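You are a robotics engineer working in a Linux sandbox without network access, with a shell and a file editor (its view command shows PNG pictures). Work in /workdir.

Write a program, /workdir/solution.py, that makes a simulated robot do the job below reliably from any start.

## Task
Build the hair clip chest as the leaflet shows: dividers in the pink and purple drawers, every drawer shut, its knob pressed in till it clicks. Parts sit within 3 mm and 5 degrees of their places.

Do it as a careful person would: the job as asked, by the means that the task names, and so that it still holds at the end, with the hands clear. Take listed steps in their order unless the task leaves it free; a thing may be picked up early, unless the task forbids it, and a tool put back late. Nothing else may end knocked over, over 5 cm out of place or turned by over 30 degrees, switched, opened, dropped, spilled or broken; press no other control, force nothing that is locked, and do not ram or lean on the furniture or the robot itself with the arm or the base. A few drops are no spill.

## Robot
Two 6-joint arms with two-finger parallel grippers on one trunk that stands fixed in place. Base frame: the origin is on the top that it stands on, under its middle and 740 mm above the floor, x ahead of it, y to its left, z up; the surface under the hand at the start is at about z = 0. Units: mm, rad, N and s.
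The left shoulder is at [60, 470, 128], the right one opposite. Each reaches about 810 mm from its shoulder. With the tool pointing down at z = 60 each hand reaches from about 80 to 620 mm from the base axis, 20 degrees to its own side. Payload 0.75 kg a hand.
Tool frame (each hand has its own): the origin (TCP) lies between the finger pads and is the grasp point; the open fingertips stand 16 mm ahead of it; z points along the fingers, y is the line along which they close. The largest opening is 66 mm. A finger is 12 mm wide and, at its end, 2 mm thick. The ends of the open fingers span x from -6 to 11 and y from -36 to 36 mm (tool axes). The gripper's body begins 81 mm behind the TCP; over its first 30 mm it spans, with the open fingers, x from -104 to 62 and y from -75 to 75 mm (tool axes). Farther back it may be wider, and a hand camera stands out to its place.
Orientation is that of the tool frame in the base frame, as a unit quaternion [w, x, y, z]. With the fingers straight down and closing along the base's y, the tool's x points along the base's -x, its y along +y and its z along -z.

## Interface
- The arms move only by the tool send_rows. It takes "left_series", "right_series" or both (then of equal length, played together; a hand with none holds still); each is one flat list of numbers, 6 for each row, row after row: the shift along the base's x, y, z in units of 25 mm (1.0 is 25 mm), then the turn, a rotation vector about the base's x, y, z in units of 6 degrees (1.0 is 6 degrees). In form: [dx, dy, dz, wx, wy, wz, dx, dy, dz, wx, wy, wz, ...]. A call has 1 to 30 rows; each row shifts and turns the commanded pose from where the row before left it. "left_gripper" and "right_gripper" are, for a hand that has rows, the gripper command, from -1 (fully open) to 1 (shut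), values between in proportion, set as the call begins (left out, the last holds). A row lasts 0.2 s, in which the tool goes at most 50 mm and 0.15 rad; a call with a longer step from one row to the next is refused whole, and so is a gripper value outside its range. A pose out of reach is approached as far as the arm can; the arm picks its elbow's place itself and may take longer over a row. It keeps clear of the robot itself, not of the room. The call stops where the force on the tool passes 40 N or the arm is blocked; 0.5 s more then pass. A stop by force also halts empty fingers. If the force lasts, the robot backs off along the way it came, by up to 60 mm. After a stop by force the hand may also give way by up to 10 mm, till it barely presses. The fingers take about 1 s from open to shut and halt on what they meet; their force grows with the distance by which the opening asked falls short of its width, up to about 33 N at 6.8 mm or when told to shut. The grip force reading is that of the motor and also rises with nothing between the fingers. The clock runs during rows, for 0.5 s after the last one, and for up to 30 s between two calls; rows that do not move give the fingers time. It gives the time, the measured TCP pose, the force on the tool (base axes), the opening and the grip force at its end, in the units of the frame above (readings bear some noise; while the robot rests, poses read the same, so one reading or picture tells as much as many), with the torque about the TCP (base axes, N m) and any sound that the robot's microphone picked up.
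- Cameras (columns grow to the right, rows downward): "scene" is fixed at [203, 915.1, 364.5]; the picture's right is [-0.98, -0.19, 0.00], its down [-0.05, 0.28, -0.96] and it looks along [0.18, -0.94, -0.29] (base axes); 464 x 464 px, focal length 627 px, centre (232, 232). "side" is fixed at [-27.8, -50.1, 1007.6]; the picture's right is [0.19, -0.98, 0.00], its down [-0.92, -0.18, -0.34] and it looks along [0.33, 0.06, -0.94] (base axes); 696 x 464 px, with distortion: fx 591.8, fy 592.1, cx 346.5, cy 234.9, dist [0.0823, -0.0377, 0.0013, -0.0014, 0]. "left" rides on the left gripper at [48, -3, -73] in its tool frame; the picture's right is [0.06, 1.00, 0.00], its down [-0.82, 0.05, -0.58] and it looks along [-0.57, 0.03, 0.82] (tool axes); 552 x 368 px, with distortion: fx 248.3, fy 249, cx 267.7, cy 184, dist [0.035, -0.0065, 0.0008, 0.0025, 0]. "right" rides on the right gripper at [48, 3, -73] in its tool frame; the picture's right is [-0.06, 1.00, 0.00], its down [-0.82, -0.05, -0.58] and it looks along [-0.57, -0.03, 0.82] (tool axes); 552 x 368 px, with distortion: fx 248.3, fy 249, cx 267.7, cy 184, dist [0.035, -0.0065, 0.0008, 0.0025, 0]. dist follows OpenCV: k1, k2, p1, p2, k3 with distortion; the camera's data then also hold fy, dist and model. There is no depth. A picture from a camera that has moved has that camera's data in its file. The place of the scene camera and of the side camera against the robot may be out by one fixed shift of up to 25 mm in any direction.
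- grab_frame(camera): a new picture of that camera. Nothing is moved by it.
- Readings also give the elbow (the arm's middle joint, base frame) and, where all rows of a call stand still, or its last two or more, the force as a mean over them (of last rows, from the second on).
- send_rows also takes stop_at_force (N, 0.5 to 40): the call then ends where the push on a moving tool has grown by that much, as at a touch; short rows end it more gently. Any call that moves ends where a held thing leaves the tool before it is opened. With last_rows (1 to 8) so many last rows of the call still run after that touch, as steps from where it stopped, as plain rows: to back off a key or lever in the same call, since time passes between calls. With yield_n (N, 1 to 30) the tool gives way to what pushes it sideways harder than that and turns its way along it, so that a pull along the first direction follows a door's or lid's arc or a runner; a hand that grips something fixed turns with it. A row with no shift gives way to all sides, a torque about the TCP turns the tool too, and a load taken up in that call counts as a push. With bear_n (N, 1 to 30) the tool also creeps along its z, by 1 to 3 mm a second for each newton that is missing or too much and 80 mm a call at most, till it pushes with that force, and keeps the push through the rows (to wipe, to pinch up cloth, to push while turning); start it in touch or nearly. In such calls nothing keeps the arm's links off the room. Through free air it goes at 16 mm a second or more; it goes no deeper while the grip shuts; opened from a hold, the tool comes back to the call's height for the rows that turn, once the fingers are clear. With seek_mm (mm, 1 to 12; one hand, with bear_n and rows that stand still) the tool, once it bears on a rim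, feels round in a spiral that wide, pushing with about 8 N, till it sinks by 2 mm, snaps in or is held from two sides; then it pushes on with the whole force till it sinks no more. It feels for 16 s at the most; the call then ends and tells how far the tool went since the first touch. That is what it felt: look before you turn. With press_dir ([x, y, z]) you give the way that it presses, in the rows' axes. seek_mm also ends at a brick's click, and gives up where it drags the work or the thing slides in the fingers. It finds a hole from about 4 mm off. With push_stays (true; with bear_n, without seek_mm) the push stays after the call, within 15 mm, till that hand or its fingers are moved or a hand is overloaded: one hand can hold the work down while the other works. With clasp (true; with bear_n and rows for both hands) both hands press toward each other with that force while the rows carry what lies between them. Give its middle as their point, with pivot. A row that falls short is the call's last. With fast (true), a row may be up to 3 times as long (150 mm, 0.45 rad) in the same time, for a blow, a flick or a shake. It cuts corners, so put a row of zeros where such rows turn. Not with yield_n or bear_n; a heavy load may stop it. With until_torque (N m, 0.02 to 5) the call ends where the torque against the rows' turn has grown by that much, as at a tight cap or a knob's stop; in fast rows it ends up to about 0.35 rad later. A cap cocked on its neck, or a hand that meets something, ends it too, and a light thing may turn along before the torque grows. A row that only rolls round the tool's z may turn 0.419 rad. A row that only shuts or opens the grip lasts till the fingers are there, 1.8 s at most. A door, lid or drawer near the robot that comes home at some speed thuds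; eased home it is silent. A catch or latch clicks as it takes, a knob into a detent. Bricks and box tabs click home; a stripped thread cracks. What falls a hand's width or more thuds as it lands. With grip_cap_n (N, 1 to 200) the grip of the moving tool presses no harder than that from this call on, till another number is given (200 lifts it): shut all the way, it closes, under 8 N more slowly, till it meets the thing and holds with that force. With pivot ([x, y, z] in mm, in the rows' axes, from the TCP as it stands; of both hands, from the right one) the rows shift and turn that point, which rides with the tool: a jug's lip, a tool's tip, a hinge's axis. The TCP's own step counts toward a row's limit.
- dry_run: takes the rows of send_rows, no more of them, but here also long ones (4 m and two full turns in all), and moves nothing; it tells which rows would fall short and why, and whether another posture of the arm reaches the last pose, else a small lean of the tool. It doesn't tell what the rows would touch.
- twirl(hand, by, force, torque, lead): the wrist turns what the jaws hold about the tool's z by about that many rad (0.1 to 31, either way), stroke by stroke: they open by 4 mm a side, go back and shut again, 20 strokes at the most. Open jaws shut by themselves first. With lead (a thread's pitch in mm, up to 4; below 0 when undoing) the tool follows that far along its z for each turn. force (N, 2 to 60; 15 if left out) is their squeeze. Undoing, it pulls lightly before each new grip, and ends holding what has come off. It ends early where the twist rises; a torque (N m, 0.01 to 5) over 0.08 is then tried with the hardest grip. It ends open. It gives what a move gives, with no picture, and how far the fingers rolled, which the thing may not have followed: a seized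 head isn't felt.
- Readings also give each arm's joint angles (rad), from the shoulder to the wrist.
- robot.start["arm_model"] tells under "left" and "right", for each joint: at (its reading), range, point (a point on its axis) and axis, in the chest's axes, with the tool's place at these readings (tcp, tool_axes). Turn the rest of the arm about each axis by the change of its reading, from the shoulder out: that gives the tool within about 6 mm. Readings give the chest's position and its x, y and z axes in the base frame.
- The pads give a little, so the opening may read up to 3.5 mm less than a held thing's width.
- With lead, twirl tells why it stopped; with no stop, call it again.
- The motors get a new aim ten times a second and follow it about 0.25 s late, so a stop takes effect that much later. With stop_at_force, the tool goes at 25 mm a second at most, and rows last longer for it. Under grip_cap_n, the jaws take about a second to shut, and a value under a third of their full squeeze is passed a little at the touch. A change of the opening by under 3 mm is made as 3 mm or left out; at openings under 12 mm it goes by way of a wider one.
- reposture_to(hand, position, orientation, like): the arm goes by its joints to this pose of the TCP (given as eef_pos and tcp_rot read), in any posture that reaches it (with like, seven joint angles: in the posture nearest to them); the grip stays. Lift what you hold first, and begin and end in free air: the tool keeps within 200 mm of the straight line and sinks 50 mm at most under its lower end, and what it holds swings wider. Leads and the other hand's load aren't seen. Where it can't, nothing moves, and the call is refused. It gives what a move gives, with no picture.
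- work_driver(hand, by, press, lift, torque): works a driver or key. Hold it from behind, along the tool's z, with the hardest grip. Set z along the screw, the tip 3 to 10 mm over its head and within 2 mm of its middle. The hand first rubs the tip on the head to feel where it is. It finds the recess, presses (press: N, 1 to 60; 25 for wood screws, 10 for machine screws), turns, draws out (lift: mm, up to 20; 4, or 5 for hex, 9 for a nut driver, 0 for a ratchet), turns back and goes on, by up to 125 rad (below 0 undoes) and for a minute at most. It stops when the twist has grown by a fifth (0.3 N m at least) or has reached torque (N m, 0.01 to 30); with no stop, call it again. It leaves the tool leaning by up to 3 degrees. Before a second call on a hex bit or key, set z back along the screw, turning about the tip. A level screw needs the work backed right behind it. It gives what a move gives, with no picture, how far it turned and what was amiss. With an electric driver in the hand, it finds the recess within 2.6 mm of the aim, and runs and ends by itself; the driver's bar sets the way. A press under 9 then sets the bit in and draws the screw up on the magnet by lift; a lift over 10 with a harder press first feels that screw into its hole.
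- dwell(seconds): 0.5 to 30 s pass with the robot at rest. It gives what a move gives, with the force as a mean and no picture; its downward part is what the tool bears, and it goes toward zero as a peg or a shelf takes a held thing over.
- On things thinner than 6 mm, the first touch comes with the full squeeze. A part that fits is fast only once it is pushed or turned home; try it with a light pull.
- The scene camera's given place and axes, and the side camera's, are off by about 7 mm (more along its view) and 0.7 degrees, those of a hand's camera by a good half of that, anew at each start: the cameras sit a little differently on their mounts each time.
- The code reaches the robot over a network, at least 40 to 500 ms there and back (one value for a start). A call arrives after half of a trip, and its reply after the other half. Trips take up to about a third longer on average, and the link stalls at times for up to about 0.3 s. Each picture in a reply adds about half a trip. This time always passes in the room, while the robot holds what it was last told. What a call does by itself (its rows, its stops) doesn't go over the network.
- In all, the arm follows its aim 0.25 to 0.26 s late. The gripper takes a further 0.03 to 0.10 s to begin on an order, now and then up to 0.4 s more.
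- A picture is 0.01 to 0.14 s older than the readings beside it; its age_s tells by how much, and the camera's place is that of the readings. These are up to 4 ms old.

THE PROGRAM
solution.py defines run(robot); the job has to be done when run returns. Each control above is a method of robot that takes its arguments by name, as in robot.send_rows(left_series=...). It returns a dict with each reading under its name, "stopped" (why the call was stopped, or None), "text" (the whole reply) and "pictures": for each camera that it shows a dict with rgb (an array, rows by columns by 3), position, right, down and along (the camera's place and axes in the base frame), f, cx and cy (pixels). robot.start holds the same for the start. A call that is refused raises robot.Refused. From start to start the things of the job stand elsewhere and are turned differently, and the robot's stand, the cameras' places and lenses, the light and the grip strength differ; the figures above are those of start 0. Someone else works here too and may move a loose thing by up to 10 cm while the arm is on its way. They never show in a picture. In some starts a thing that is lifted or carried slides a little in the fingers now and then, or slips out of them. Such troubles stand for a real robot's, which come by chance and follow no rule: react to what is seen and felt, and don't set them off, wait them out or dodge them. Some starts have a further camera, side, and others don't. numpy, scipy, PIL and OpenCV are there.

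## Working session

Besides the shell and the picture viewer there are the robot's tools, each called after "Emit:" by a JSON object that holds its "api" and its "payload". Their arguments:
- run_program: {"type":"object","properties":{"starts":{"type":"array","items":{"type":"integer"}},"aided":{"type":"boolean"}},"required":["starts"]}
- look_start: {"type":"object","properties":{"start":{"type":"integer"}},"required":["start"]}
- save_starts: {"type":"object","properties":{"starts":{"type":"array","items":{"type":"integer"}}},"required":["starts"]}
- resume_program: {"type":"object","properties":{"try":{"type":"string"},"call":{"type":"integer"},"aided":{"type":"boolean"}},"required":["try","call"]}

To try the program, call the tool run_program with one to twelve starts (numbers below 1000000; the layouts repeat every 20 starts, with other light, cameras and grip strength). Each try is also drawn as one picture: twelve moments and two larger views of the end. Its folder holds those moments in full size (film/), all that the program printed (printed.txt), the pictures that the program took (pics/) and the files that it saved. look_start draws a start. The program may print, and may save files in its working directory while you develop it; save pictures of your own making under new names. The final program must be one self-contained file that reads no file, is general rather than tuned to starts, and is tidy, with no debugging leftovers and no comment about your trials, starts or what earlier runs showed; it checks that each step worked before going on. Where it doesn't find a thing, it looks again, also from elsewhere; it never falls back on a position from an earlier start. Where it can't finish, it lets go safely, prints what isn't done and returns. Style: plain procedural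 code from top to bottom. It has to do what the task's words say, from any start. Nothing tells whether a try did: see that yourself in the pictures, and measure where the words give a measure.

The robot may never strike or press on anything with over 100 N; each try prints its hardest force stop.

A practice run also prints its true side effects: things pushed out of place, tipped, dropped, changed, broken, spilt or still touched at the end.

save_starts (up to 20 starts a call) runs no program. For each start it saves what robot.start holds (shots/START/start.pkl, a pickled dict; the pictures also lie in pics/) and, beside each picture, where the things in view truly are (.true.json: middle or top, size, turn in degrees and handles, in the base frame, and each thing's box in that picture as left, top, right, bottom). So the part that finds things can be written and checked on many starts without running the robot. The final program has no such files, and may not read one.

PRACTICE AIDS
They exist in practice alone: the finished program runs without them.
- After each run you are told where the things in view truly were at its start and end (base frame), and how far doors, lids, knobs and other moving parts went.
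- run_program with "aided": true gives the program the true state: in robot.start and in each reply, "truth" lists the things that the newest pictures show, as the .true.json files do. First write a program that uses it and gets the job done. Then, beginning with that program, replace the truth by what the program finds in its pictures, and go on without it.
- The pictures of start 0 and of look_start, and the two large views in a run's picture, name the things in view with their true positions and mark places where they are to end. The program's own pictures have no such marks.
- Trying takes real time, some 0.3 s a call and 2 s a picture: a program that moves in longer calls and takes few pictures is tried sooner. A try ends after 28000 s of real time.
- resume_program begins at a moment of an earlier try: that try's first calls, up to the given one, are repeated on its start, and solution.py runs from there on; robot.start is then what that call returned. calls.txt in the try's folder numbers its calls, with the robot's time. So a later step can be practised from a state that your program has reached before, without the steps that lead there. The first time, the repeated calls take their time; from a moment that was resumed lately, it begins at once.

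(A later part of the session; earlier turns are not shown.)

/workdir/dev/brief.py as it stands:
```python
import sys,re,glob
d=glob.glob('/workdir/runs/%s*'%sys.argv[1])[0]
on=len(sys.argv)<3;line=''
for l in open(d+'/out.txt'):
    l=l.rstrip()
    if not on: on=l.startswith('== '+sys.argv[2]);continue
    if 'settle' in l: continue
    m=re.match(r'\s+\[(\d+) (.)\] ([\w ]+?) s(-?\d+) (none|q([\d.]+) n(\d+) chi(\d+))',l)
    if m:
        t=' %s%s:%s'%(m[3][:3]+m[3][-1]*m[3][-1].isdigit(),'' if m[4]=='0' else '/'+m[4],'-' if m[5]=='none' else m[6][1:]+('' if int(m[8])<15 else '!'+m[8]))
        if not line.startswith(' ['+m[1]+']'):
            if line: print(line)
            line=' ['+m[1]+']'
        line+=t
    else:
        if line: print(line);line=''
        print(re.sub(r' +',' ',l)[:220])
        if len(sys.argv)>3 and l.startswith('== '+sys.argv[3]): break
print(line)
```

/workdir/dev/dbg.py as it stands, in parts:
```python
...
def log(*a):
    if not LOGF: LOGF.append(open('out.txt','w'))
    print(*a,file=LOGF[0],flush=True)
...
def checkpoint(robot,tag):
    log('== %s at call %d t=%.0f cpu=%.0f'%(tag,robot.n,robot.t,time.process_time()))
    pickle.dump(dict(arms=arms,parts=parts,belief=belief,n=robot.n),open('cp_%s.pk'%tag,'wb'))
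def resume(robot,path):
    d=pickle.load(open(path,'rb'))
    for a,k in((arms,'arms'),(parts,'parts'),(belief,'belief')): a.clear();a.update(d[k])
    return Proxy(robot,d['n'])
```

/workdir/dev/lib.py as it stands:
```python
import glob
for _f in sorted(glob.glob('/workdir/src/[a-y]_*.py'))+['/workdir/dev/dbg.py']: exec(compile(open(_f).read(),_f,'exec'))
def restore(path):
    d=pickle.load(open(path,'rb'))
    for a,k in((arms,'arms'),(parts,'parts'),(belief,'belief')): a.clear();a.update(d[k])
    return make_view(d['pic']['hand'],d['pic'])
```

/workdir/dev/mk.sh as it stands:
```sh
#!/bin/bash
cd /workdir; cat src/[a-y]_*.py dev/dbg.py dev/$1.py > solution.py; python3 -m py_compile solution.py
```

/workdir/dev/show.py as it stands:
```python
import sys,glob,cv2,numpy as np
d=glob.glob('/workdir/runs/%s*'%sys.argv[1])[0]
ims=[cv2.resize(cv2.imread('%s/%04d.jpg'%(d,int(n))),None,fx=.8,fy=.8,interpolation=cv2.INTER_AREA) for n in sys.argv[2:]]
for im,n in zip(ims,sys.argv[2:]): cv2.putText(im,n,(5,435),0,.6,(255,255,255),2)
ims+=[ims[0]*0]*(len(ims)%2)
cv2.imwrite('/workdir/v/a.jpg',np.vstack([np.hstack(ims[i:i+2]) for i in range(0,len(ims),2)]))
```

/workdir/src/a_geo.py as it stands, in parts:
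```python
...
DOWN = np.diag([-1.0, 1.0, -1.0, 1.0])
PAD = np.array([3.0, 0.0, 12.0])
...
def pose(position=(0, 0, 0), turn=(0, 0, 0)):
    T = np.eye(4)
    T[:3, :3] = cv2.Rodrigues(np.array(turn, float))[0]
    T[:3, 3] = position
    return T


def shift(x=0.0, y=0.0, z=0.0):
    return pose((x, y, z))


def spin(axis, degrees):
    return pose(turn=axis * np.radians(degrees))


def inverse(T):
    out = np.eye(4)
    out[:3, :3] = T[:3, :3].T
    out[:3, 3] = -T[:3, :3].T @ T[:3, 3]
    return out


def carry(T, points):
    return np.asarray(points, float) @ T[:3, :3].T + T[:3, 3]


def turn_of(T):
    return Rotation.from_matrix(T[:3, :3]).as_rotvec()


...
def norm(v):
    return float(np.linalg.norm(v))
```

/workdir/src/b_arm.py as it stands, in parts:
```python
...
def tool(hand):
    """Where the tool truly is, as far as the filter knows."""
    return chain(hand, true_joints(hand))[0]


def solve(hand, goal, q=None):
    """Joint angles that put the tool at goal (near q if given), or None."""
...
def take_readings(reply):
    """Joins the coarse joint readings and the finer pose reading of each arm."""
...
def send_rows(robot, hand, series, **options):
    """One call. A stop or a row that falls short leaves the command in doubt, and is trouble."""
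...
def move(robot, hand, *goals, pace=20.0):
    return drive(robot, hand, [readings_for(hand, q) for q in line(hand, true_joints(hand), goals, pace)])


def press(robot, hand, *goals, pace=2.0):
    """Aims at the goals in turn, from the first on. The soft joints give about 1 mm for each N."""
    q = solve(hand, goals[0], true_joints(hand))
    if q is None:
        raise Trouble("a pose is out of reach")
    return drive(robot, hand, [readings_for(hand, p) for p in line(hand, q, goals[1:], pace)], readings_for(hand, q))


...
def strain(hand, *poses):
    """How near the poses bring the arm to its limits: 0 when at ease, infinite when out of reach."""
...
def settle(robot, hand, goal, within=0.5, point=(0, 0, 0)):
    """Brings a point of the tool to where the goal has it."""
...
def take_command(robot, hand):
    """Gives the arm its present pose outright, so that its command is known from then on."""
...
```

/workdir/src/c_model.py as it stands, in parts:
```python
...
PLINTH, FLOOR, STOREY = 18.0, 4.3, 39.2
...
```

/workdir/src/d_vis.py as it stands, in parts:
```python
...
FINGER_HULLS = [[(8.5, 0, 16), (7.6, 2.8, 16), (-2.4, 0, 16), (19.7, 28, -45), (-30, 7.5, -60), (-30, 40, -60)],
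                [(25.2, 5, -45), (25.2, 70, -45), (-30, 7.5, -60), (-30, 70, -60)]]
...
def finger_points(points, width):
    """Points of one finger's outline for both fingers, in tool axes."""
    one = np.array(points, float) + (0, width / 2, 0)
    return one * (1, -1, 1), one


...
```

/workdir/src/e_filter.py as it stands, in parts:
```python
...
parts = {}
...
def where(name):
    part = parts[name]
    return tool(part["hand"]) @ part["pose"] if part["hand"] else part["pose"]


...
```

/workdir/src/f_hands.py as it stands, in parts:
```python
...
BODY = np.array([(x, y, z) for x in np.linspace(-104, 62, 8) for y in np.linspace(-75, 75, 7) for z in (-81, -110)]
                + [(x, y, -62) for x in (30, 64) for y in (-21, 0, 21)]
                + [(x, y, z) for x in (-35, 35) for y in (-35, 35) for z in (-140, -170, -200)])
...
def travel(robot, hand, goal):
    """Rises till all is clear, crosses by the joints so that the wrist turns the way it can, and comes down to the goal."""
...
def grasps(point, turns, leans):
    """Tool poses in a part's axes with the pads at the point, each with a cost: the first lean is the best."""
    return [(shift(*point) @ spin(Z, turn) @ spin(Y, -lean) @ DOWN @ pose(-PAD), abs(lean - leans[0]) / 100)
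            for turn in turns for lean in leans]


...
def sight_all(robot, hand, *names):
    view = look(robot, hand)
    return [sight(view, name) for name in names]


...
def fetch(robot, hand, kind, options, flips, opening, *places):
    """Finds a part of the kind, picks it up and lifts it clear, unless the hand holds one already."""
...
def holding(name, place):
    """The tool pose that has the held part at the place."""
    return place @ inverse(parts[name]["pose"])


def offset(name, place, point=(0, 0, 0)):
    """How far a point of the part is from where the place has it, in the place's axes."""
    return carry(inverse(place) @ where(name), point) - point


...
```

Emit:
{"api": "run_program", "payload": {"starts": [0,9,10,17]}}

```text
start 0: the program ran to its end; ended at 1449 s after 801 calls; force stops 0; side effects: none; picture: runs/029_start0/film.png
truly, at the start (base frame, mm): clip chest base middle [416.0, 26.0, 32.0], turned 11.0 degrees; chest tier middle [307.0, 385.0, 27.0], turned -90.0 degrees; chest tier middle [439.0, 385.0, 27.0], turned -90.0 degrees; chest top middle [454.0, 228.0, 22.0], turned -90.0 degrees; purple chest drawer middle [428.0, -230.0, 21.0], turned -90.0 degrees; white drawer divider middle [366.0, 283.0, 19.0], turned 0.0 degrees; purple chest drawer middle [308.0, -144.0, 21.0], turned -90.0 degrees; white drawer divider middle [366.0, 248.0, 19.0], turned 0.0 degrees; green chest drawer middle [308.0, -316.0, 21.0], turned -90.0 degrees; green chest drawer middle [428.0, -144.0, 21.0], turned -90.0 degrees; pink chest drawer middle [308.0, -230.0, 21.0], turned -90.0 degrees; white drawer divider middle [366.0, 213.0, 19.0], turned 0.0 degrees; pink chest drawer middle [428.0, -316.0, 21.0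], turned -90.0 degrees; white drawer divider middle [366.0, 178.0, 19.0], turned 0.0 degrees; drawer knob middle [275.0, 270.0, 16.0], turned 90.0 degrees; drawer knob middle [275.0, 230.0, 16.0], turned 90.0 degrees
truly, at the end (base frame, mm): clip chest base middle [320.0, -1.0, 32.0], turned -89.0 degrees; chest tier middle [321.0, -1.0, 80.0], turned -89.0 degrees; chest tier middle [321.0, -2.0, 119.0], turned -89.0 degrees; chest top middle [321.0, -2.0, 153.0], turned 91.0 degrees; purple chest drawer middle [318.0, -33.0, 39.0], turned -89.0 degrees; purple chest drawer middle [317.0, 31.0, 39.0], turned -89.0 degrees; green chest drawer middle [319.0, -33.0, 78.0], turned -89.0 degrees; green chest drawer middle [318.0, 31.0, 78.0], turned -89.0 degrees; pink chest drawer middle [318.0, 29.0, 117.0], turned -89.0 degrees; pink chest drawer middle [319.0, -33.0, 117.0], turned -89.0 degrees; white drawer divider middle [321.0, 31.0, 40.0], turned -89.0 degrees; drawer knob middle [267.0, -34.0, 117.0], turned 91.0 degrees; drawer knob middle [267.0, -34.0, 78.0], turned -89.0 degrees; drawer knob middle [266.0, -34.0, 39.0], turned 91.0 degrees; drawer knob middle [266.0, 28.0, 117.0], turned -89.0 degrees; drawer knob middle [266.0, 30.0, 78.0], turned -89.0 degrees
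Trouble: base is not where it was
Trouble: tier 1 does not go down
Trouble: tier 1 does not go down

start 9: the program ran to its end; ended at 1454 s after 800 calls; force stops 0; side effects: none; picture: runs/029_start9/film.png
truly, at the start (base frame, mm): clip chest base middle [368.0, 22.0, 32.0], turned 36.0 degrees; chest tier middle [305.0, 405.0, 27.0], turned -1.0 degrees; chest tier middle [439.0, 385.0, 27.0], turned -90.0 degrees; chest top middle [454.0, 228.0, 22.0], turned -90.0 degrees; purple chest drawer middle [422.0, -247.0, 21.0], turned -85.0 degrees; white drawer divider middle [366.0, 283.0, 19.0], turned 0.0 degrees; purple chest drawer middle [295.0, -171.0, 21.0], turned -85.0 degrees; white drawer divider middle [366.0, 248.0, 19.0], turned 0.0 degrees; green chest drawer middle [309.0, -343.0, 21.0], turned -85.0 degrees; green chest drawer middle [414.0, -161.0, 21.0], turned -85.0 degrees; pink chest drawer middle [302.0, -257.0, 21.0], turned -85.0 degrees; white drawer divider middle [366.0, 213.0, 19.0], turned 0.0 degrees; pink chest drawer middle [429.0, -332.0, 21.0], turned -85.0 degrees; white drawer divider middle [366.0, 178.0, 19.0], turned 0.0 degrees; drawer knob middle [321.0, 314.0, 12.0], turned 32.0 degrees; drawer knob middle [289.0, 320.0, 12.0], turned 68.0 degrees
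truly, at the end (base frame, mm): clip chest base middle [309.0, 1.0, 32.0], turned -89.0 degrees; chest tier middle [310.0, 1.0, 119.0], turned -89.0 degrees; chest tier middle [310.0, 1.0, 80.0], turned -89.0 degrees; chest top middle [310.0, 1.0, 153.0], turned 91.0 degrees; purple chest drawer middle [308.0, -31.0, 39.0], turned -89.0 degrees; white drawer divider middle [311.0, -31.0, 118.0], turned 91.0 degrees; purple chest drawer middle [307.0, 32.0, 39.0], turned -89.0 degrees; white drawer divider middle [310.0, 33.0, 118.0], turned 91.0 degrees; green chest drawer middle [308.0, -31.0, 78.0], turned -89.0 degrees; green chest drawer middle [307.0, 32.0, 78.0], turned -89.0 degrees; pink chest drawer middle [307.0, 33.0, 117.0], turned -89.0 degrees; white drawer divider middle [311.0, -30.0, 40.0], turned -89.0 degrees; pink chest drawer middle [308.0, -31.0, 117.0], turned -89.0 degrees; white drawer divider middle [310.0, 32.0, 40.0], turned -89.0 degrees; drawer knob middle [257.0, -32.0, 117.0], turned 91.0 degrees; drawer knob middle [255.0, 32.0, 117.0], turned 91.0 degrees
Trouble: divider 2 does not go in

start 10: the program ran to its end; ended at 2016 s after 975 calls; force stops 0; side effects: none; picture: runs/029_start10/film.png
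truly, at the start (base frame, mm): clip chest base middle [390.0, -69.0, 32.0], turned -167.0 degrees; chest tier middle [307.0, 285.0, 27.0], turned -90.0 degrees; chest tier middle [439.0, 285.0, 27.0], turned -90.0 degrees; chest top middle [454.0, 128.0, 22.0], turned -90.0 degrees; purple chest drawer middle [439.0, -347.0, 21.0], turned -90.0 degrees; white drawer divider middle [366.0, 183.0, 19.0], turned 0.0 degrees; purple chest drawer middle [319.0, -261.0, 21.0], turned -90.0 degrees; white drawer divider middle [366.0, 148.0, 19.0], turned 0.0 degrees; green chest drawer middle [318.0, -433.0, 21.0], turned -90.0 degrees; green chest drawer middle [439.0, -261.0, 21.0], turned -90.0 degrees; pink chest drawer middle [319.0, -347.0, 21.0], turned -90.0 degrees; white drawer divider middle [366.0, 113.0, 19.0], turned 0.0 degrees; pink chest drawer middle [438.0, -433.0, 21.0], turned -90.0 degrees; white drawer divider middle [366.0, 78.0, 19.0], turned 0.0 degrees; drawer knob middle [275.0, 170.0, 16.0], turned 90.0 degrees; drawer knob middle [275.0, 130.0, 16.0], turned 90.0 degrees
truly, at the end (base frame, mm): clip chest base middle [313.0, -46.0, 32.0], turned -108.0 degrees; chest tier middle [313.0, -47.0, 80.0], turned -108.0 degrees; chest tier middle [313.0, -47.0, 119.0], turned -108.0 degrees; chest top middle [313.0, -47.0, 153.0], turned -108.0 degrees; purple chest drawer middle [302.0, -75.0, 39.0], turned -108.0 degrees; white drawer divider middle [305.0, -76.0, 118.0], turned 72.0 degrees; purple chest drawer middle [321.0, -15.0, 39.0], turned -108.0 degrees; white drawer divider middle [324.0, -17.0, 118.0], turned -108.0 degrees; green chest drawer middle [302.0, -76.0, 78.0], turned -108.0 degrees; green chest drawer middle [321.0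, -16.0, 78.0], turned -108.0 degrees; pink chest drawer middle [321.0, -16.0, 117.0], turned -108.0 degrees; white drawer divider middle [305.0, -76.0, 40.0], turned 72.0 degrees; pink chest drawer middle [301.0, -76.0, 117.0], turned -108.0 degrees; drawer knob middle [252.0, -60.0, 78.0], turned 72.0 degrees; drawer knob middle [252.0, -59.0, 39.0], turned 72.0 degrees; drawer knob middle [447.0, 133.0, 10.0], turned -16.0 degrees
Trouble: knob 4 does not go in
Trouble: pink 1 is not where it was
Trouble: pink 1 is not where it was
Trouble: pink 1 is not where it was
Trouble: pink 1 is not where it was
Trouble: knob 5 is not where it was
Not done: knobs

start 17: the program ran to its end; ended at 1061 s after 728 calls; force stops 0; side effects: none; picture: runs/029_start17/film.png
truly, at the start (base frame, mm): clip chest base middle [402.0, -74.0, 32.0], turned -100.0 degrees; chest tier middle [307.0, 285.0, 27.0], turned -90.0 degrees; chest tier middle [439.0, 285.0, 27.0], turned -90.0 degrees; chest top middle [454.0, 128.0, 22.0], turned -90.0 degrees; purple chest drawer middle [430.0, -373.0, 21.0], turned -89.0 degrees; white drawer divider middle [366.0, 183.0, 19.0], turned 0.0 degrees; purple chest drawer middle [308.0, -290.0, 21.0], turned -89.0 degrees; white drawer divider middle [366.0, 148.0, 19.0], turned 0.0 degrees; green chest drawer middle [312.0, -461.0, 21.0], turned -89.0 degrees; green chest drawer middle [428.0, -287.0, 21.0], turned -89.0 degrees; pink chest drawer middle [310.0, -376.0, 21.0], turned -89.0 degrees; white drawer divider middle [366.0, 113.0, 19.0], turned 0.0 degrees; pink chest drawer middle [432.0, -459.0, 21.0], turned -89.0 degrees; white drawer divider middle [366.0, 78.0, 19.0], turned 0.0 degrees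; drawer knob middle [275.0, 170.0, 16.0], turned 90.0 degrees; drawer knob middle [275.0, 130.0, 16.0], turned 90.0 degrees
truly, at the end (base frame, mm): clip chest base middle [308.0, -36.0, 32.0], turned -104.0 degrees; chest tier middle [311.0, 301.0, 27.0], turned -92.0 degrees; chest tier middle [440.0, 295.0, 27.0], turned -93.0 degrees; chest top middle [448.0, 137.0, 22.0], turned -93.0 degrees; purple chest drawer middle [297.0, -67.0, 39.0], turned -104.0 degrees; white drawer divider middle [362.0, 196.0, 19.0], turned -3.0 degrees; purple chest drawer middle [314.0, -5.0, 39.0], turned -105.0 degrees; white drawer divider middle [361.0, 161.0, 19.0], turned -3.0 degrees; green chest drawer middle [312.0, -461.0, 21.0], turned -89.0 degrees; green chest drawer middle [428.0, -287.0, 21.0], turned -89.0 degrees; pink chest drawer middle [310.0, -376.0, 21.0], turned -89.0 degrees; white drawer divider middle [300.0, -68.0, 40.0], turned 76.0 degrees; pink chest drawer middle [432.0, -459.0, 21.0], turned -89.0 degrees; white drawer divider middle [316.0, -6.0, 40.0], turned 75.0 degrees; drawer knob middle [271.0, 187.0, 16.0], turned 88.0 degrees; drawer knob middle [269.0, 147.0, 16.0], turned 88.0 degrees
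Trouble: tier 1 does not go in
Trouble: tier 1 does not go in
Trouble: tier 1 does not go in
Trouble: tier 1 does not go in
Trouble: tier 1 does not go in
Not done: first tier, green drawers, second tier, pink drawers, their dividers, top, knobs
```

```bash
cd /workdir; ls runs | tail -6; python3 dev/brief.py 029_start0 | cut -c1-200 | grep -n -E "TROUBLE|^==|STOP|TEXT" | head -80
```

```text
027_start9
028_start9
029_start0
029_start10
029_start17
029_start9
7:== 0 survey None at call 17 t=42 cpu=11
10:TROUBLE base is not where it was
20:== 1 place_base None at call 49 t=111 cpu=16
30:== 2 put_drawer purple 1 at call 72 t=157 cpu=17
35:== 3 shut_drawer None at call 79 t=173 cpu=18
45:== 4 put_drawer purple 2 at call 101 t=212 cpu=19
50:== 5 shut_drawer None at call 108 t=228 cpu=19
63:== 6 put_divider divider 4 at call 138 t=280 cpu=21
66:== 7 seat_divider None at call 140 t=281 cpu=21
82:== 8 put_divider divider 3 at call 179 t=342 cpu=23
86:== 9 seat_divider None at call 181 t=343 cpu=23
105:TROUBLE tier 1 does not go down
120:TROUBLE tier 1 does not go down
135:== 10 put_on tier 1 at call 307 t=529 cpu=26
138:== 11 check_on None at call 310 t=533 cpu=27
148:== 12 put_drawer green 2 at call 334 t=578 cpu=28
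153:== 13 shut_drawer None at call 341 t=594 cpu=28
163:== 14 put_drawer green 1 at call 361 t=631 cpu=29
168:== 15 shut_drawer None at call 368 t=647 cpu=30
178:== 16 put_on tier 2 at call 394 t=694 cpu=31
181:== 17 check_on None at call 397 t=698 cpu=31
191:== 18 put_drawer pink 1 at call 418 t=738 cpu=32
196:== 19 shut_drawer None at call 425 t=754 cpu=33
206:== 20 put_drawer pink 2 at call 449 t=797 cpu=34
211:== 21 shut_drawer None at call 456 t=813 cpu=34
224:== 22 put_divider divider 2 at call 487 t=865 cpu=35
227:== 23 seat_divider None at call 489 t=867 cpu=35
246:== 24 put_divider divider 1 at call 531 t=937 cpu=37
249:== 25 seat_divider None at call 533 t=939 cpu=37
259:== 26 put_on top at call 561 t=994 cpu=39
262:== 27 check_on None at call 564 t=998 cpu=39
274: TEXT 596 heard: snap
276:== 28 put_knob knob 2 at call 598 t=1068 cpu=42
279:== 29 check_knob None at call 601 t=1074 cpu=42
292: TEXT 636 heard: snap
294:== 30 put_knob knob 6 at call 638 t=1143 cpu=45
297:== 31 check_knob None at call 641 t=1148 cpu=45
323: TEXT 699 heard: snap
325:== 32 put_knob knob 3 at call 701 t=1248 cpu=48
329:== 33 check_knob None at call 704 t=1254 cpu=48
339: TEXT 731 heard: snap
341:== 34 put_knob knob 5 at call 733 t=1310 cpu=50
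344:== 35 check_knob None at call 736 t=1314 cpu=51
355: TEXT 763 heard: snap
357:== 36 put_knob knob 1 at call 765 t=1370 cpu=52
360:== 37 check_knob None at call 768 t=1375 cpu=52
369: TEXT 791 heard: snap
371:== 38 put_knob knob 4 at call 793 t=1428 cpu=54
374:== 39 check_knob None at call 796 t=1432 cpu=54
375:== 40 clear_hands None at call 801 t=1449 cpu=54
```

View /workdir/runs/029_start0/film.png

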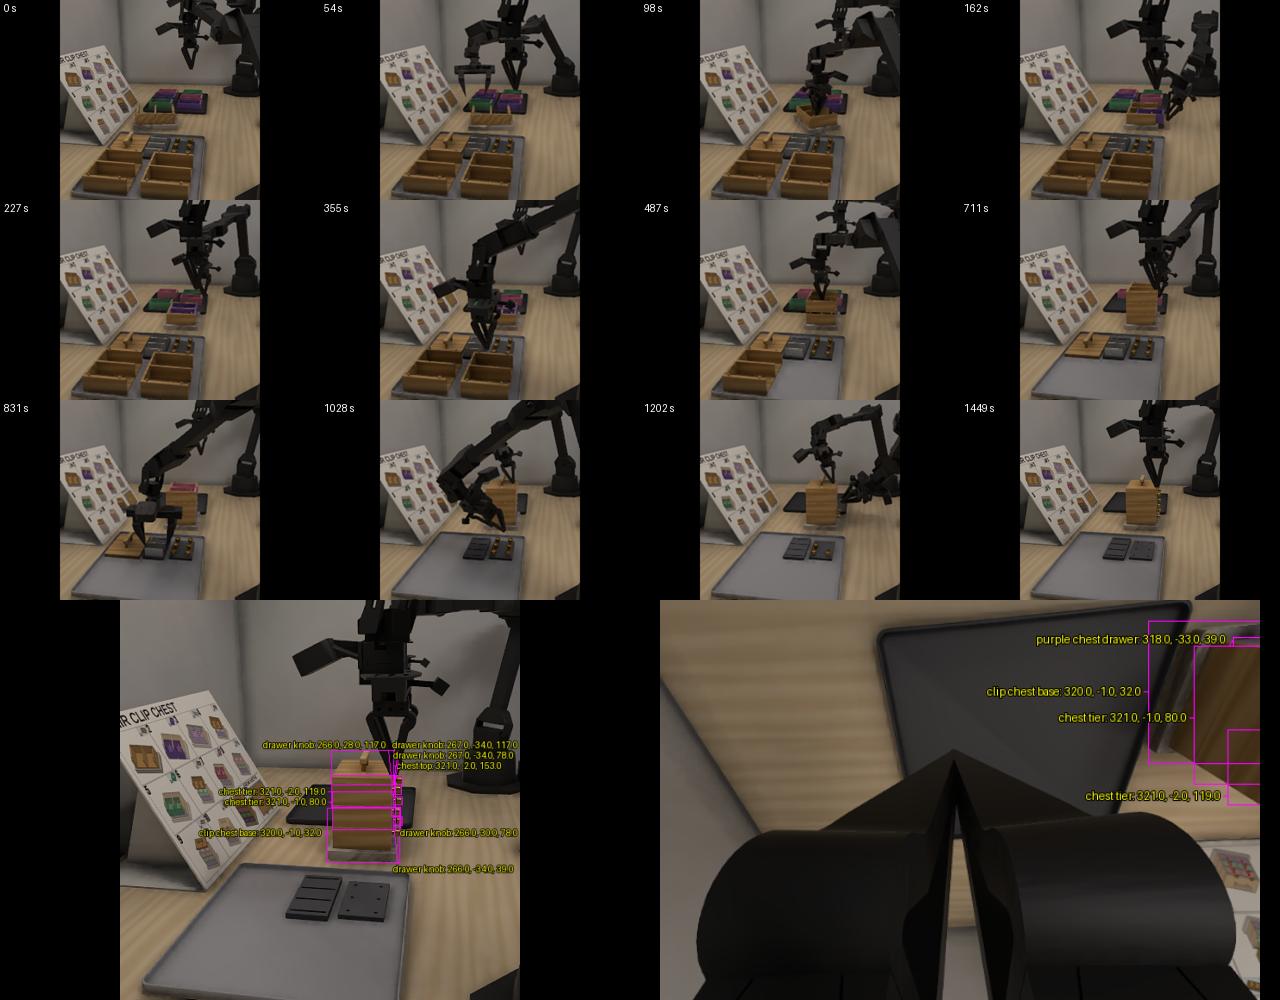

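```bash
cd /workdir && python3 dev/brief.py 029_start0 | cut -c1-200 | sed -n '1,20p;86,138p'; echo; python3 dev/brief.py 029_start17 | cut -c1-200 | awk '/== 9 /{f=1} f' | head -75
```

```text
 [6] tie1/-1:.95 tie2/-1:.82 top/-1:.70!224 top/-1:.67!407 kno1/-1:.96 kno2/-1:.91 kno3/-1:.98 kno4/-1:.92 kno5/-1:.89 kno6/-1:.84
 [8] tie1:.95 top/-1:.96 div1/-1:.89 div2/-1:.88 div3/-1:.91 div4/-1:.85
 [10] pur1/-1:.84 bas/-1:.86
 [13] pur1:.85 gre1/-1:.76 gre2/-1:.78 pin1/-1:.82
 [15] pur1:.84 gre1:.83 gre2:.69 pin1:.85 pur2/-1:.79
 [17] pur1:.82 gre1:.81 pin1:.81 pin2/-1:.69
== 0 survey None at call 17 t=42 cpu=11
 [19] bas/-1:.87
 [21] bas:.35!48 bas/3:.44!318 bas/9:.44!319
TROUBLE base is not where it was
 [28] tie1:.94 tie2:.85
 [30] tie1:.94 top:.96
 [32] pur1:.86 bas/-1:.86
 [34] bas/-1:.91
 [36] bas:.91
 [39] bas:.89
 pick miss base [ 0.44 -0.45 0.51 0. -0.2 0.23]
 base [ 0.57 -0.55 1.29] -99.2756990137517 left
 [49] bas:.90
== 1 place_base None at call 49 t=111 cpu=16
== 9 seat_divider None at call 181 t=343 cpu=23
 [184] tie1/-1:.89 tie2/-1:.88
 [186] tie1:.93
 [189] tie1:.81
 pick miss tier 1 [ 0.25 -0.25 0.39 0.1 0.19 -0.23]
 [196] tie1:.80 bas:.91
 [198] tie1:.83
 before [0.72 0.01 2.6 ] [ 0.13 -0.17 0.25]
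 pressed [ 0.78 -0.11 -0.49]
 [206] tie1:.82!17
 before [0.25 0.3 2.29] [ 0.15 -0.2 -0.22]
 pressed [ 0.43 0.07 -0.44]
 [211] tie1:.79
 before [0.8 0.01 2.01] [ 0.11 0.06 -0.02]
 pressed [ 0.82 -0.6 -0.77]
 [219] tie1:.82
 before [-1.11 -0.16 1.37] [-0.08 0.13 0.15]
 pressed [ 1.2 -0.44 -2.7 ]
 home [ 1.45 -0.31 2.67] [ 0.07 -0.53 -0.27]
TROUBLE tier 1 does not go down
 [235] tie1:.77 bas:.93
 [237] tie1:.81
 before [0.67 0.88 3.73] [ 0.03 -0.04 -0.24]
 pressed [ 0.47 0.28 -0.7 ]
 [245] tie1:.80
 before [0.4 1.02 4.27] [ 0.26 -0.31 0.05]
 pressed [ 0.49 -0.01 -0.59]
 [253] tie1:.81
 before [1.56 0.39 3.65] [ 0.22 -0.29 0.12]
 pressed [ 0.78 -0.22 -0.87]
 [261] tie1:.82
 before [-0.75 0.24 2.48] [0.01 0. 0.16]
 pressed [ 0.97 -0.05 -3.33]
 home [ 1.14 -0. 2.43] [ 0.14 -0.64 -0.24]
TROUBLE tier 1 does not go down
 [274] tie1:.79 bas:.95
 [276] tie1:.80
 before [-0.67 0.13 2.19] [-0.16 0.07 -0.11]
 pressed [ 0.27 -0.15 -1.13]
 [284] tie1:.83
 before [-0.31 0.03 2.62] [-0.04 0.23 -0.11]
 pressed [ 0.28 -0.2 -1.45]
 [290] tie1:.82
 before [0.48 0.13 2.45] [ 0.26 -0.22 -0. ]
 pressed [ 0.36 -0.31 -1.26]
 [298] tie1:.80
 before [-0.87 0.02 2.68] [-0.17 0.11 0.11]
 pressed [-0.4 -0.52 -6.34]
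 home [ 0.18 -0.42 -0.43] [ 0.07 -0.35 0.04]
== 10 put_on tier 1 at call 307 t=529 cpu=26
 [310] tie1:.90
 end [-0.23 -0.24 0.07] [-0.08 -0.05 0.03]
== 11 check_on None at call 310 t=533 cpu=27

== 9 seat_divider None at call 166 t=302 cpu=21
 [169] tie1/-1:.94 tie2/-1:.94
 [171] tie1:.89
 [174] tie1:.86
 pick miss tier 1 [ 0.6 0.25 0.48 0.12 -0.08 0.01]
 [182] tie1:.89 bas:- bas/3:- bas/9:-
 [184] tie1:.88
 before [ 0.14 -0.34 2.41] [-0.34 0.18 -0.17]
 pressed [ 0.26 0.41 -0. ]
 [190] tie1:.86
 before [-0.34 0.33 2.54] [0.08 0.02 0.03]
 pressed [ 1.68 1.47 -0.24]
 [198] tie1:.86!16
 before [ 0.73 -0.05 2.3 ] [-0.08 -0.23 -0.03]
 pressed [ 1.21 0.6 -0.41]
 [205] tie1:.86
 before [-0.79 -0.29 1.99] [-0.11 0.21 -0.18]
 pressed [ 0.24 0.98 -0.2 ]
 [213] tie1:.86
 before [0.3 0.62 1.36] [-0.11 -0.43 -0.02]
 pressed [-0.06 2.04 -0.05]
 [221] tie1:.87
 before [-0.12 -0.64 2.17] [0.01 0.06 0.03]
 pressed [ 0.57 0.7 -0.22]
 [225] tie1:.84
 before [0.61 0.63 2.72] [-0.02 0.03 0.17]
 pressed [ 1.83 2.24 -0.18]
 [232] tie1:.88!27
 moved tier 1 0
 before [-0.31 -1.45 3.07] [0.13 0.08 0.01]
 pressed [ 1.04 -0.4 -0.23]
 [240] tie1:.87
 before [ 0.97 -0.41 2.57] [ 0. -0.28 -0.14]
 pressed [ 2. 0.34 -0.12]
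 [247] tie1:.88
 before [-0.82 0.77 2.29] [-0.13 -0.07 0.03]
 pressed [-1.1 1.28 -0.28]
 [254] tie1:.87
 before [ 1.44 -0.65 1.69] [-0.21 0.01 0.11]
 pressed [ 2.93 1.48 -0.4 ]
 [262] tie1:.89!22
 before [-1.31 -0.07 2.74] [ 0.09 0.17 -0.01]
 pressed [-0.64 0.24 -0.28]
 [270] tie1:.92
 before [-0.99 0.88 -0.02] [-0.2 0.15 0.04]
 pressed [ 1.25 3.33 -0.44]
 [278] tie1:.91!22
 moved tier 1 0
 before [ 0.38 -1.3 3.12] [-0.07 0.21 0.21]
 pressed [ 1.68 -0.69 -0.19]
TROUBLE tier 1 does not go in
 [292] tie1:.89!19 bas:- bas/3:- bas/9:-
 [294] tie1:.86
 before [0.17 0.23 3. ] [ 0.07 -0.05 0.02]
 pressed [ 1.09 0.96 -0.38]
 [302] tie1:.86
 before [0.21 0. 2.77] [-0.15 -0.07 -0.09]
 pressed [ 0.79 1.01 -0.27]
 [308] tie1:.88
 before [ 0.8 -0.08 2.73] [-0.06 -0.3 0.29]
 pressed [ 0.98 0.7 -0.2 ]
 [314] tie1:.90
 before [-1.57 0.48 2.4 ] [-0.19 0.02 0.19]
 pressed [-0.5 1.14 0.16]
 [322] tie1:.90
 before [0.05 0.8 2.78] [ 0.15 -0.23 0.04]
 pressed [ 0.86 1.66 -0.35]
 [329] tie1:.89
 before [-0.59 -0.32 2.32] [-0.08 0.24 -0.29]
 pressed [ 0.18 0.67 -0.34]
 [337] tie1:.89!17
 before [1.4 1.08 3.73] [ 0.16 -0.19 0.03]
 pressed [ 1.14 0.9 -0.45]
 [345] tie1:.89
 before [0.42 0.17 4.4 ] [-0.05 -0.01 0.17]
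```

View /workdir/runs/029_start17/film.png

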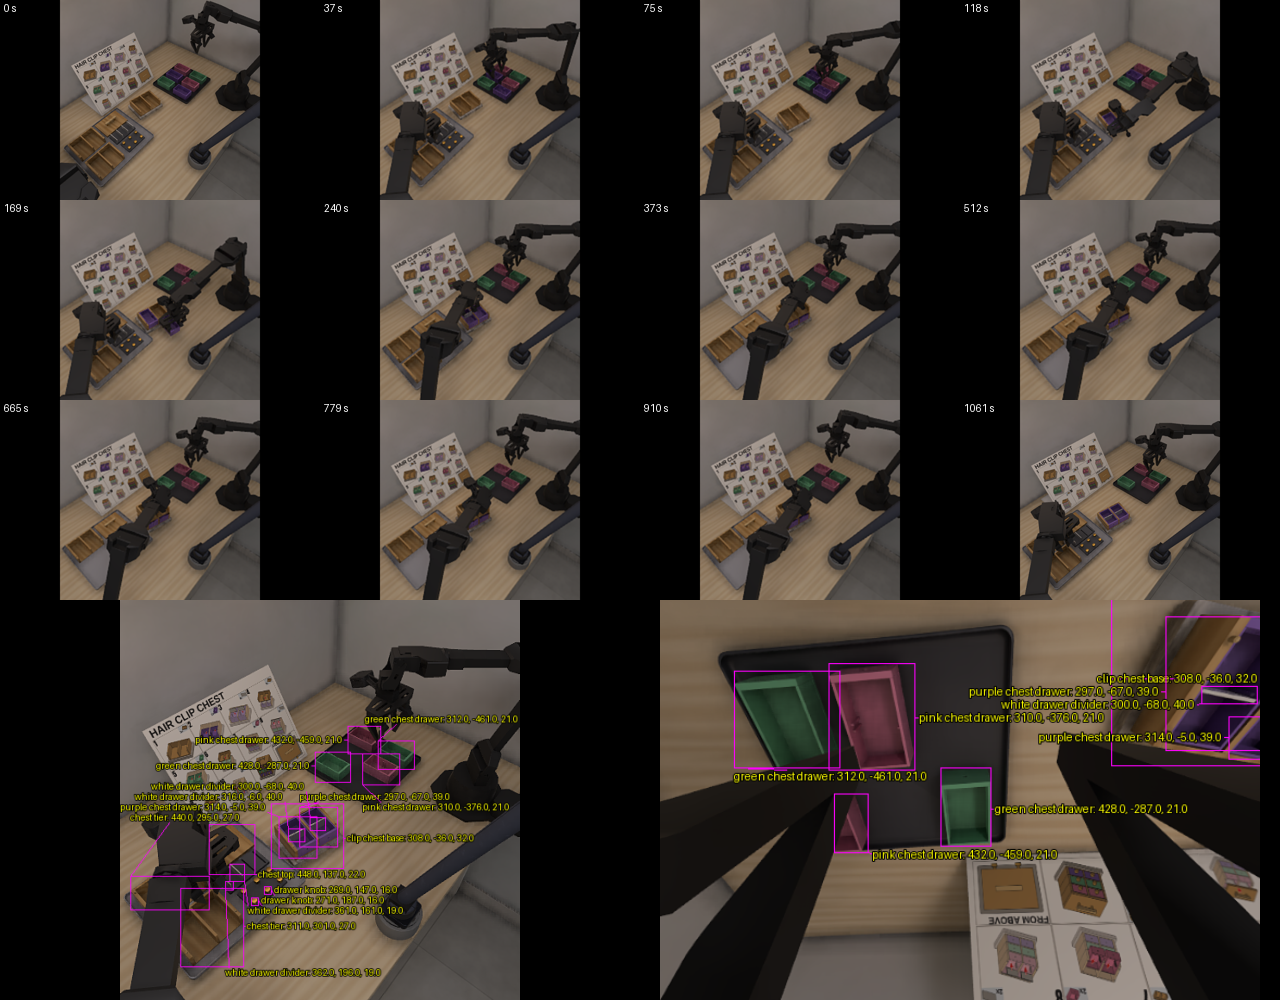

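```bash
cd /workdir && python3 dev/brief.py 029_start17 | cut -c1-200 | head -22; python3 dev/show.py 029_start17 166 182 184 && cp v/a.jpg v/b.jpg && python3 dev/show.py 029_start0 196 198 21 19
```

```text
 [6] tie1/-1:.92 top/-1:.73!195 kno1/-1:.91 kno2/-1:.92
 [8] tie1:.91 tie2/-1:.89 top/-1:.95 div1/-1:.95 div2/-1:.93 kno3/-1:.98 kno4/-1:.94 kno5/-1:.96 kno6/-1:.89
 [10] top:.97 div3/-1:.94 div4/-1:.93
 [13] pur1/-1:.86 bas/-1:.86
 [15] pur1:.98 gre1/-1:.94 gre2/-1:.89 pin1/-1:.98
 [17] pur1:.91 gre1:.89 gre2:.96 pin1:.97 pur2/-1:.96 pin2/-1:.95
== 0 survey None at call 17 t=42 cpu=12
 [19] bas/-1:.90
 [21] bas:.93
 [24] bas:.88
 pick miss base [0.17 0.05 0.8 0.08 0.09 0.17]
 base [ 1.33 -0.88 -0.37] -4.4436347679579455 right
 [34] bas:.91
== 1 place_base None at call 34 t=71 cpu=13
 [36] pur1/-1:.94 pur2/-1:.83
 [38] pur1:.92
 [40] pur1:.89
 pick miss purple 1 [ 0.24 -0.34 0.29 0.01 0.05 -0.01]
 [48] pur1:.80 bas:.89
 [50] bas:.86 pur1:.76!606 pur1/3:.81!677
 moved purple 1 1
 before [ 0.39 -2.43 -0.42] [ 0.05 -0.13 -0.06]
```

View /workdir/v/b.jpg

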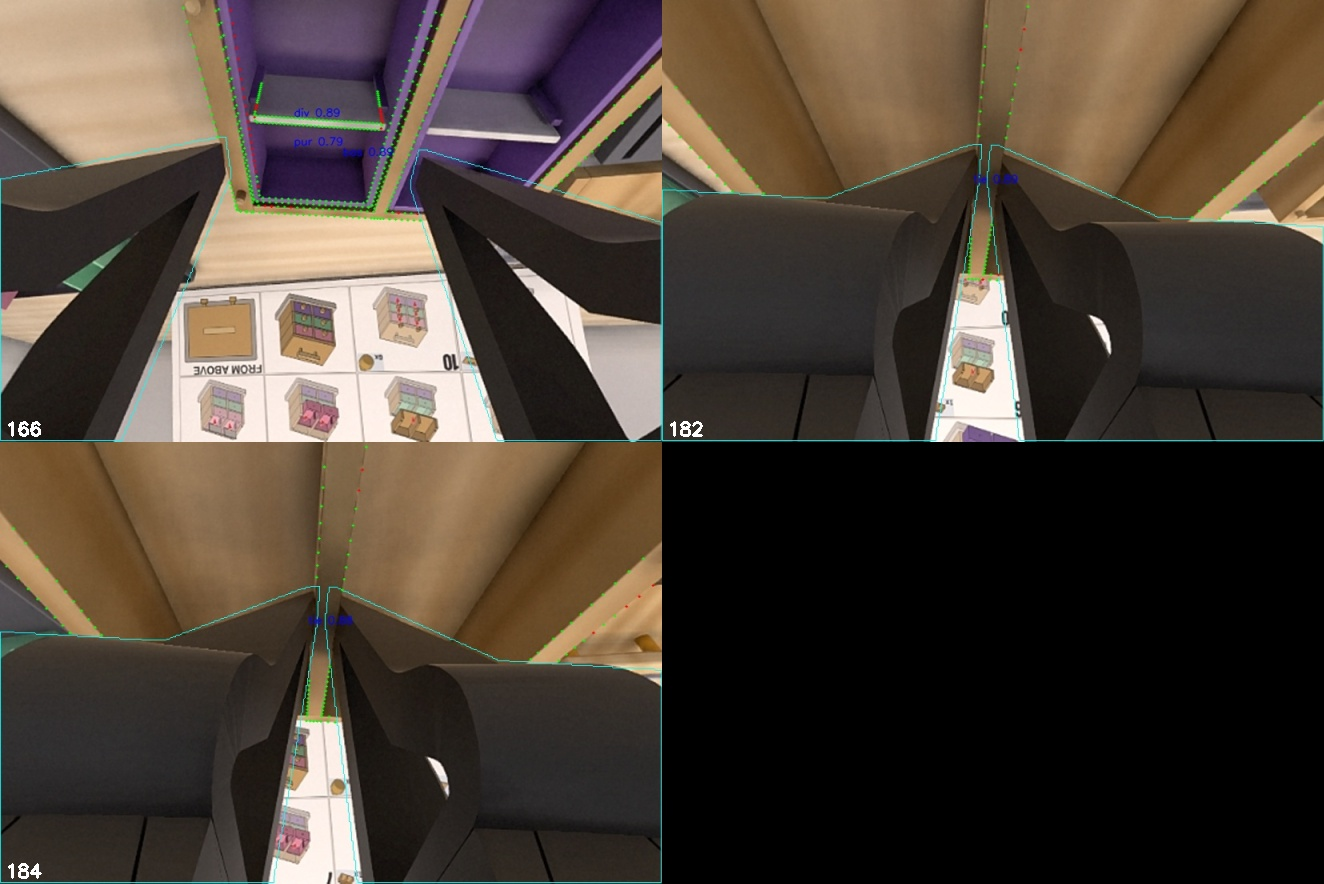

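View /workdir/v/a.jpg

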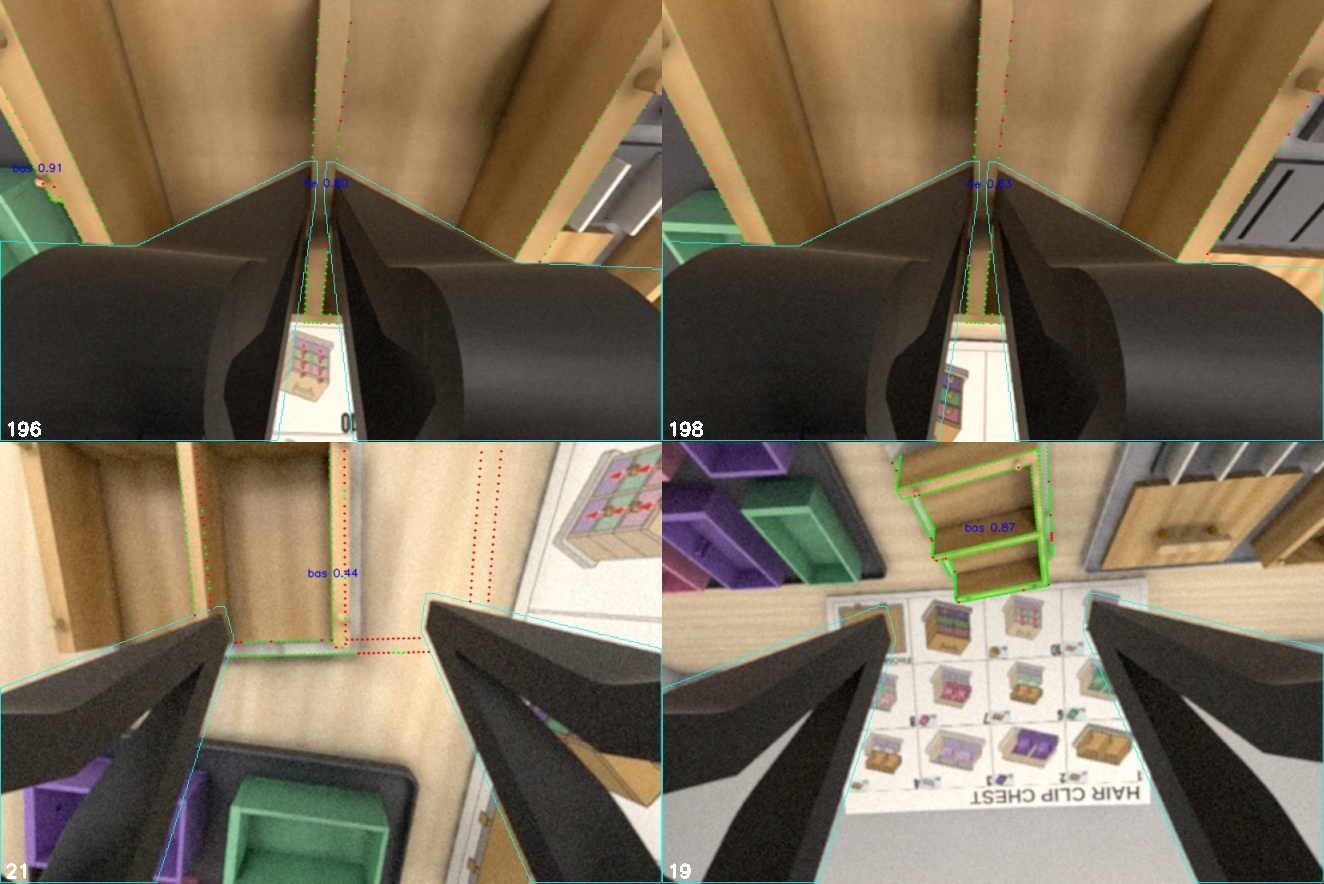

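```bash
cd /workdir && cat > dev/x4.py <<'E'
def watch_pose(T,azimuth,lean,distance):
    return T@spin(Z,-azimuth)@spin(Z,180)@spin(Y,-lean)@DOWN@pose(-PAD)@shift(x=18,z=-distance)
def run(robot):
    robot=resume(robot,'/workdir/runs/029_start17/cp_9.pk')
    hand,storey='left','base';seat=shift(z=STOREY+PLINTH)
    at=lambda z:where(storey)@seat@shift(z=z)
    name=fetch(robot,hand,'tier',grasps((0,0,STOREY-14),(90,),(0,10,20,30)),(0,),30,at(0))
    travel(robot,hand,holding(name,at(28)))
    sight_all(robot,hand,name)
    move(robot,hand,holding(name,at(10)),pace=6)
    settle(robot,hand,holding(name,at(9)),0.45,carry(parts[name]['pose'],(0,0,0)))
    sight_all(robot,hand,name)
    rep=lambda s:log(s,offset(name,at(0)),turn_of(inverse(at(0))@where(name))*57.3)
    rep('blind')
    keepstate=pickle.dumps((arms,parts,belief))
    for az,lean,d in ((30,55,185),(10,55,170),(50,55,200)):
        W=watch_pose(at(5),az,lean,d)
        gap=np.linalg.norm(carry(W,np.vstack([BODY,*finger_points(FINGER_HULLS[0],66)]))[:,None]-carry(tool('left'),BODY),axis=2).min()
        log('watch',az,W[:3,3],strain('right',W),gap)
        if strain('right',W)==np.inf or gap<30: continue
        if az==30: travel(robot,'right',W@shift(z=-40))
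        move(robot,'right',W)
        log(sight_all(robot,'right',storey,name));rep('seen')
    checkpoint(robot,'w')
    point=carry(parts[name]['pose'],(0,0,0))
    for k,(dx,dy) in enumerate(((0,0),(2,0),(0,2),(-2,-2),(0,0),(2,0),(0,2),(-2,-2))):
        move(robot,hand,holding(name,at(10)@shift(dx,dy)),pace=4)
        settle(robot,hand,holding(name,at(8.5)@shift(dx,dy)),0.45,point)
        rep('try %d'%k)
        press(robot,hand,holding(name,at(8.5)@shift(dx,dy)),holding(name,at(2)@shift(dx,dy)))
        rep(' pressed')
        if offset(name,at(0))[2]>3.5:
            if k<4:
                s=np.arange(1,49)
                ring=[holding(name,at(1.5)@shift(dx+(1+r/14)*np.cos(r*np.pi/4),dy+(1+r/14)*np.sin(r*np.pi/4))) for r in s]
                for j in range(0,48,8):
                    press(robot,hand,*ring[max(j-1,0):j+8],pace=3);rep(' spiral %d'%j)
                    if offset(name,at(0))[2]<3.5: break
            else:
                r=robot.send_rows(left_series=[0.]*6*2,bear_n=8,seek_mm=5,press_dir=[0,0,-1]);take_readings(r);rep(' seek')
                take_readings(robot.send_rows(left_series=[0,0,.2,0,0,0]*6));take_command(robot,hand);rep(' up')
                continue
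        here=offset(name,at(0))
        press(robot,hand,holding(name,at(here[2])@shift(*here[:2])),holding(name,at(-3)@shift(*here[:2])));rep(' home')
        sight_all(robot,'right',storey,name);rep(' home seen')
        here=offset(name,at(0))
        press(robot,hand,holding(name,at(-2)@shift(*here[:2])),holding(name,at(12)@shift(*here[:2])));rep(' lifted')
        sight_all(robot,'right',storey,name)
E
dev/mk.sh x4; python3 - <<'E'
import sys;sys.path.insert(0,'/workdir/dev')
from lib import *
exec(open('/workdir/dev/x4.py').read())
restore('/workdir/runs/029_start17/0184.pkl')
at=lambda z:where('base')@shift(z=STOREY+PLINTH+z)
for az,lean,d in ((30,55,185),(10,55,170),(50,55,200)):
    W=watch_pose(at(5),az,lean,d)
    gap=np.linalg.norm(carry(W,np.vstack([BODY,*finger_points(FINGER_HULLS[0],66)]))[:,None]-carry(tool('left'),BODY),axis=2).min()
    print(W[:3,3],W[:3,2],W[:3,0],strain('right',W),gap,carry(W,BODY)[:,2].min(),solve('right',W))
E
```

```text
[ 198.24 -156.56  164.8 ] [ 0.57  0.59 -0.58] [-0.4  -0.41 -0.82] inf 46.84504591647059 148.23058320089766 [ 1.44 -0.41  2.49 -1.21  0.55  1.57]
[ 252.09 -178.44  155.86] [ 0.33  0.75 -0.58] [-0.24 -0.52 -0.82] inf 63.21098806662176 139.1118605461282 [ 0.85 -0.41  2.53  1.23  0.27 -1.39]
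[ 152.63 -114.12  173.69] [ 0.73  0.36 -0.58] [-0.52 -0.25 -0.82] 0.0 57.89804212726288 157.26071171621464 [ 1.76 -0.11  2.18 -1.1   1.09  1.87]
```

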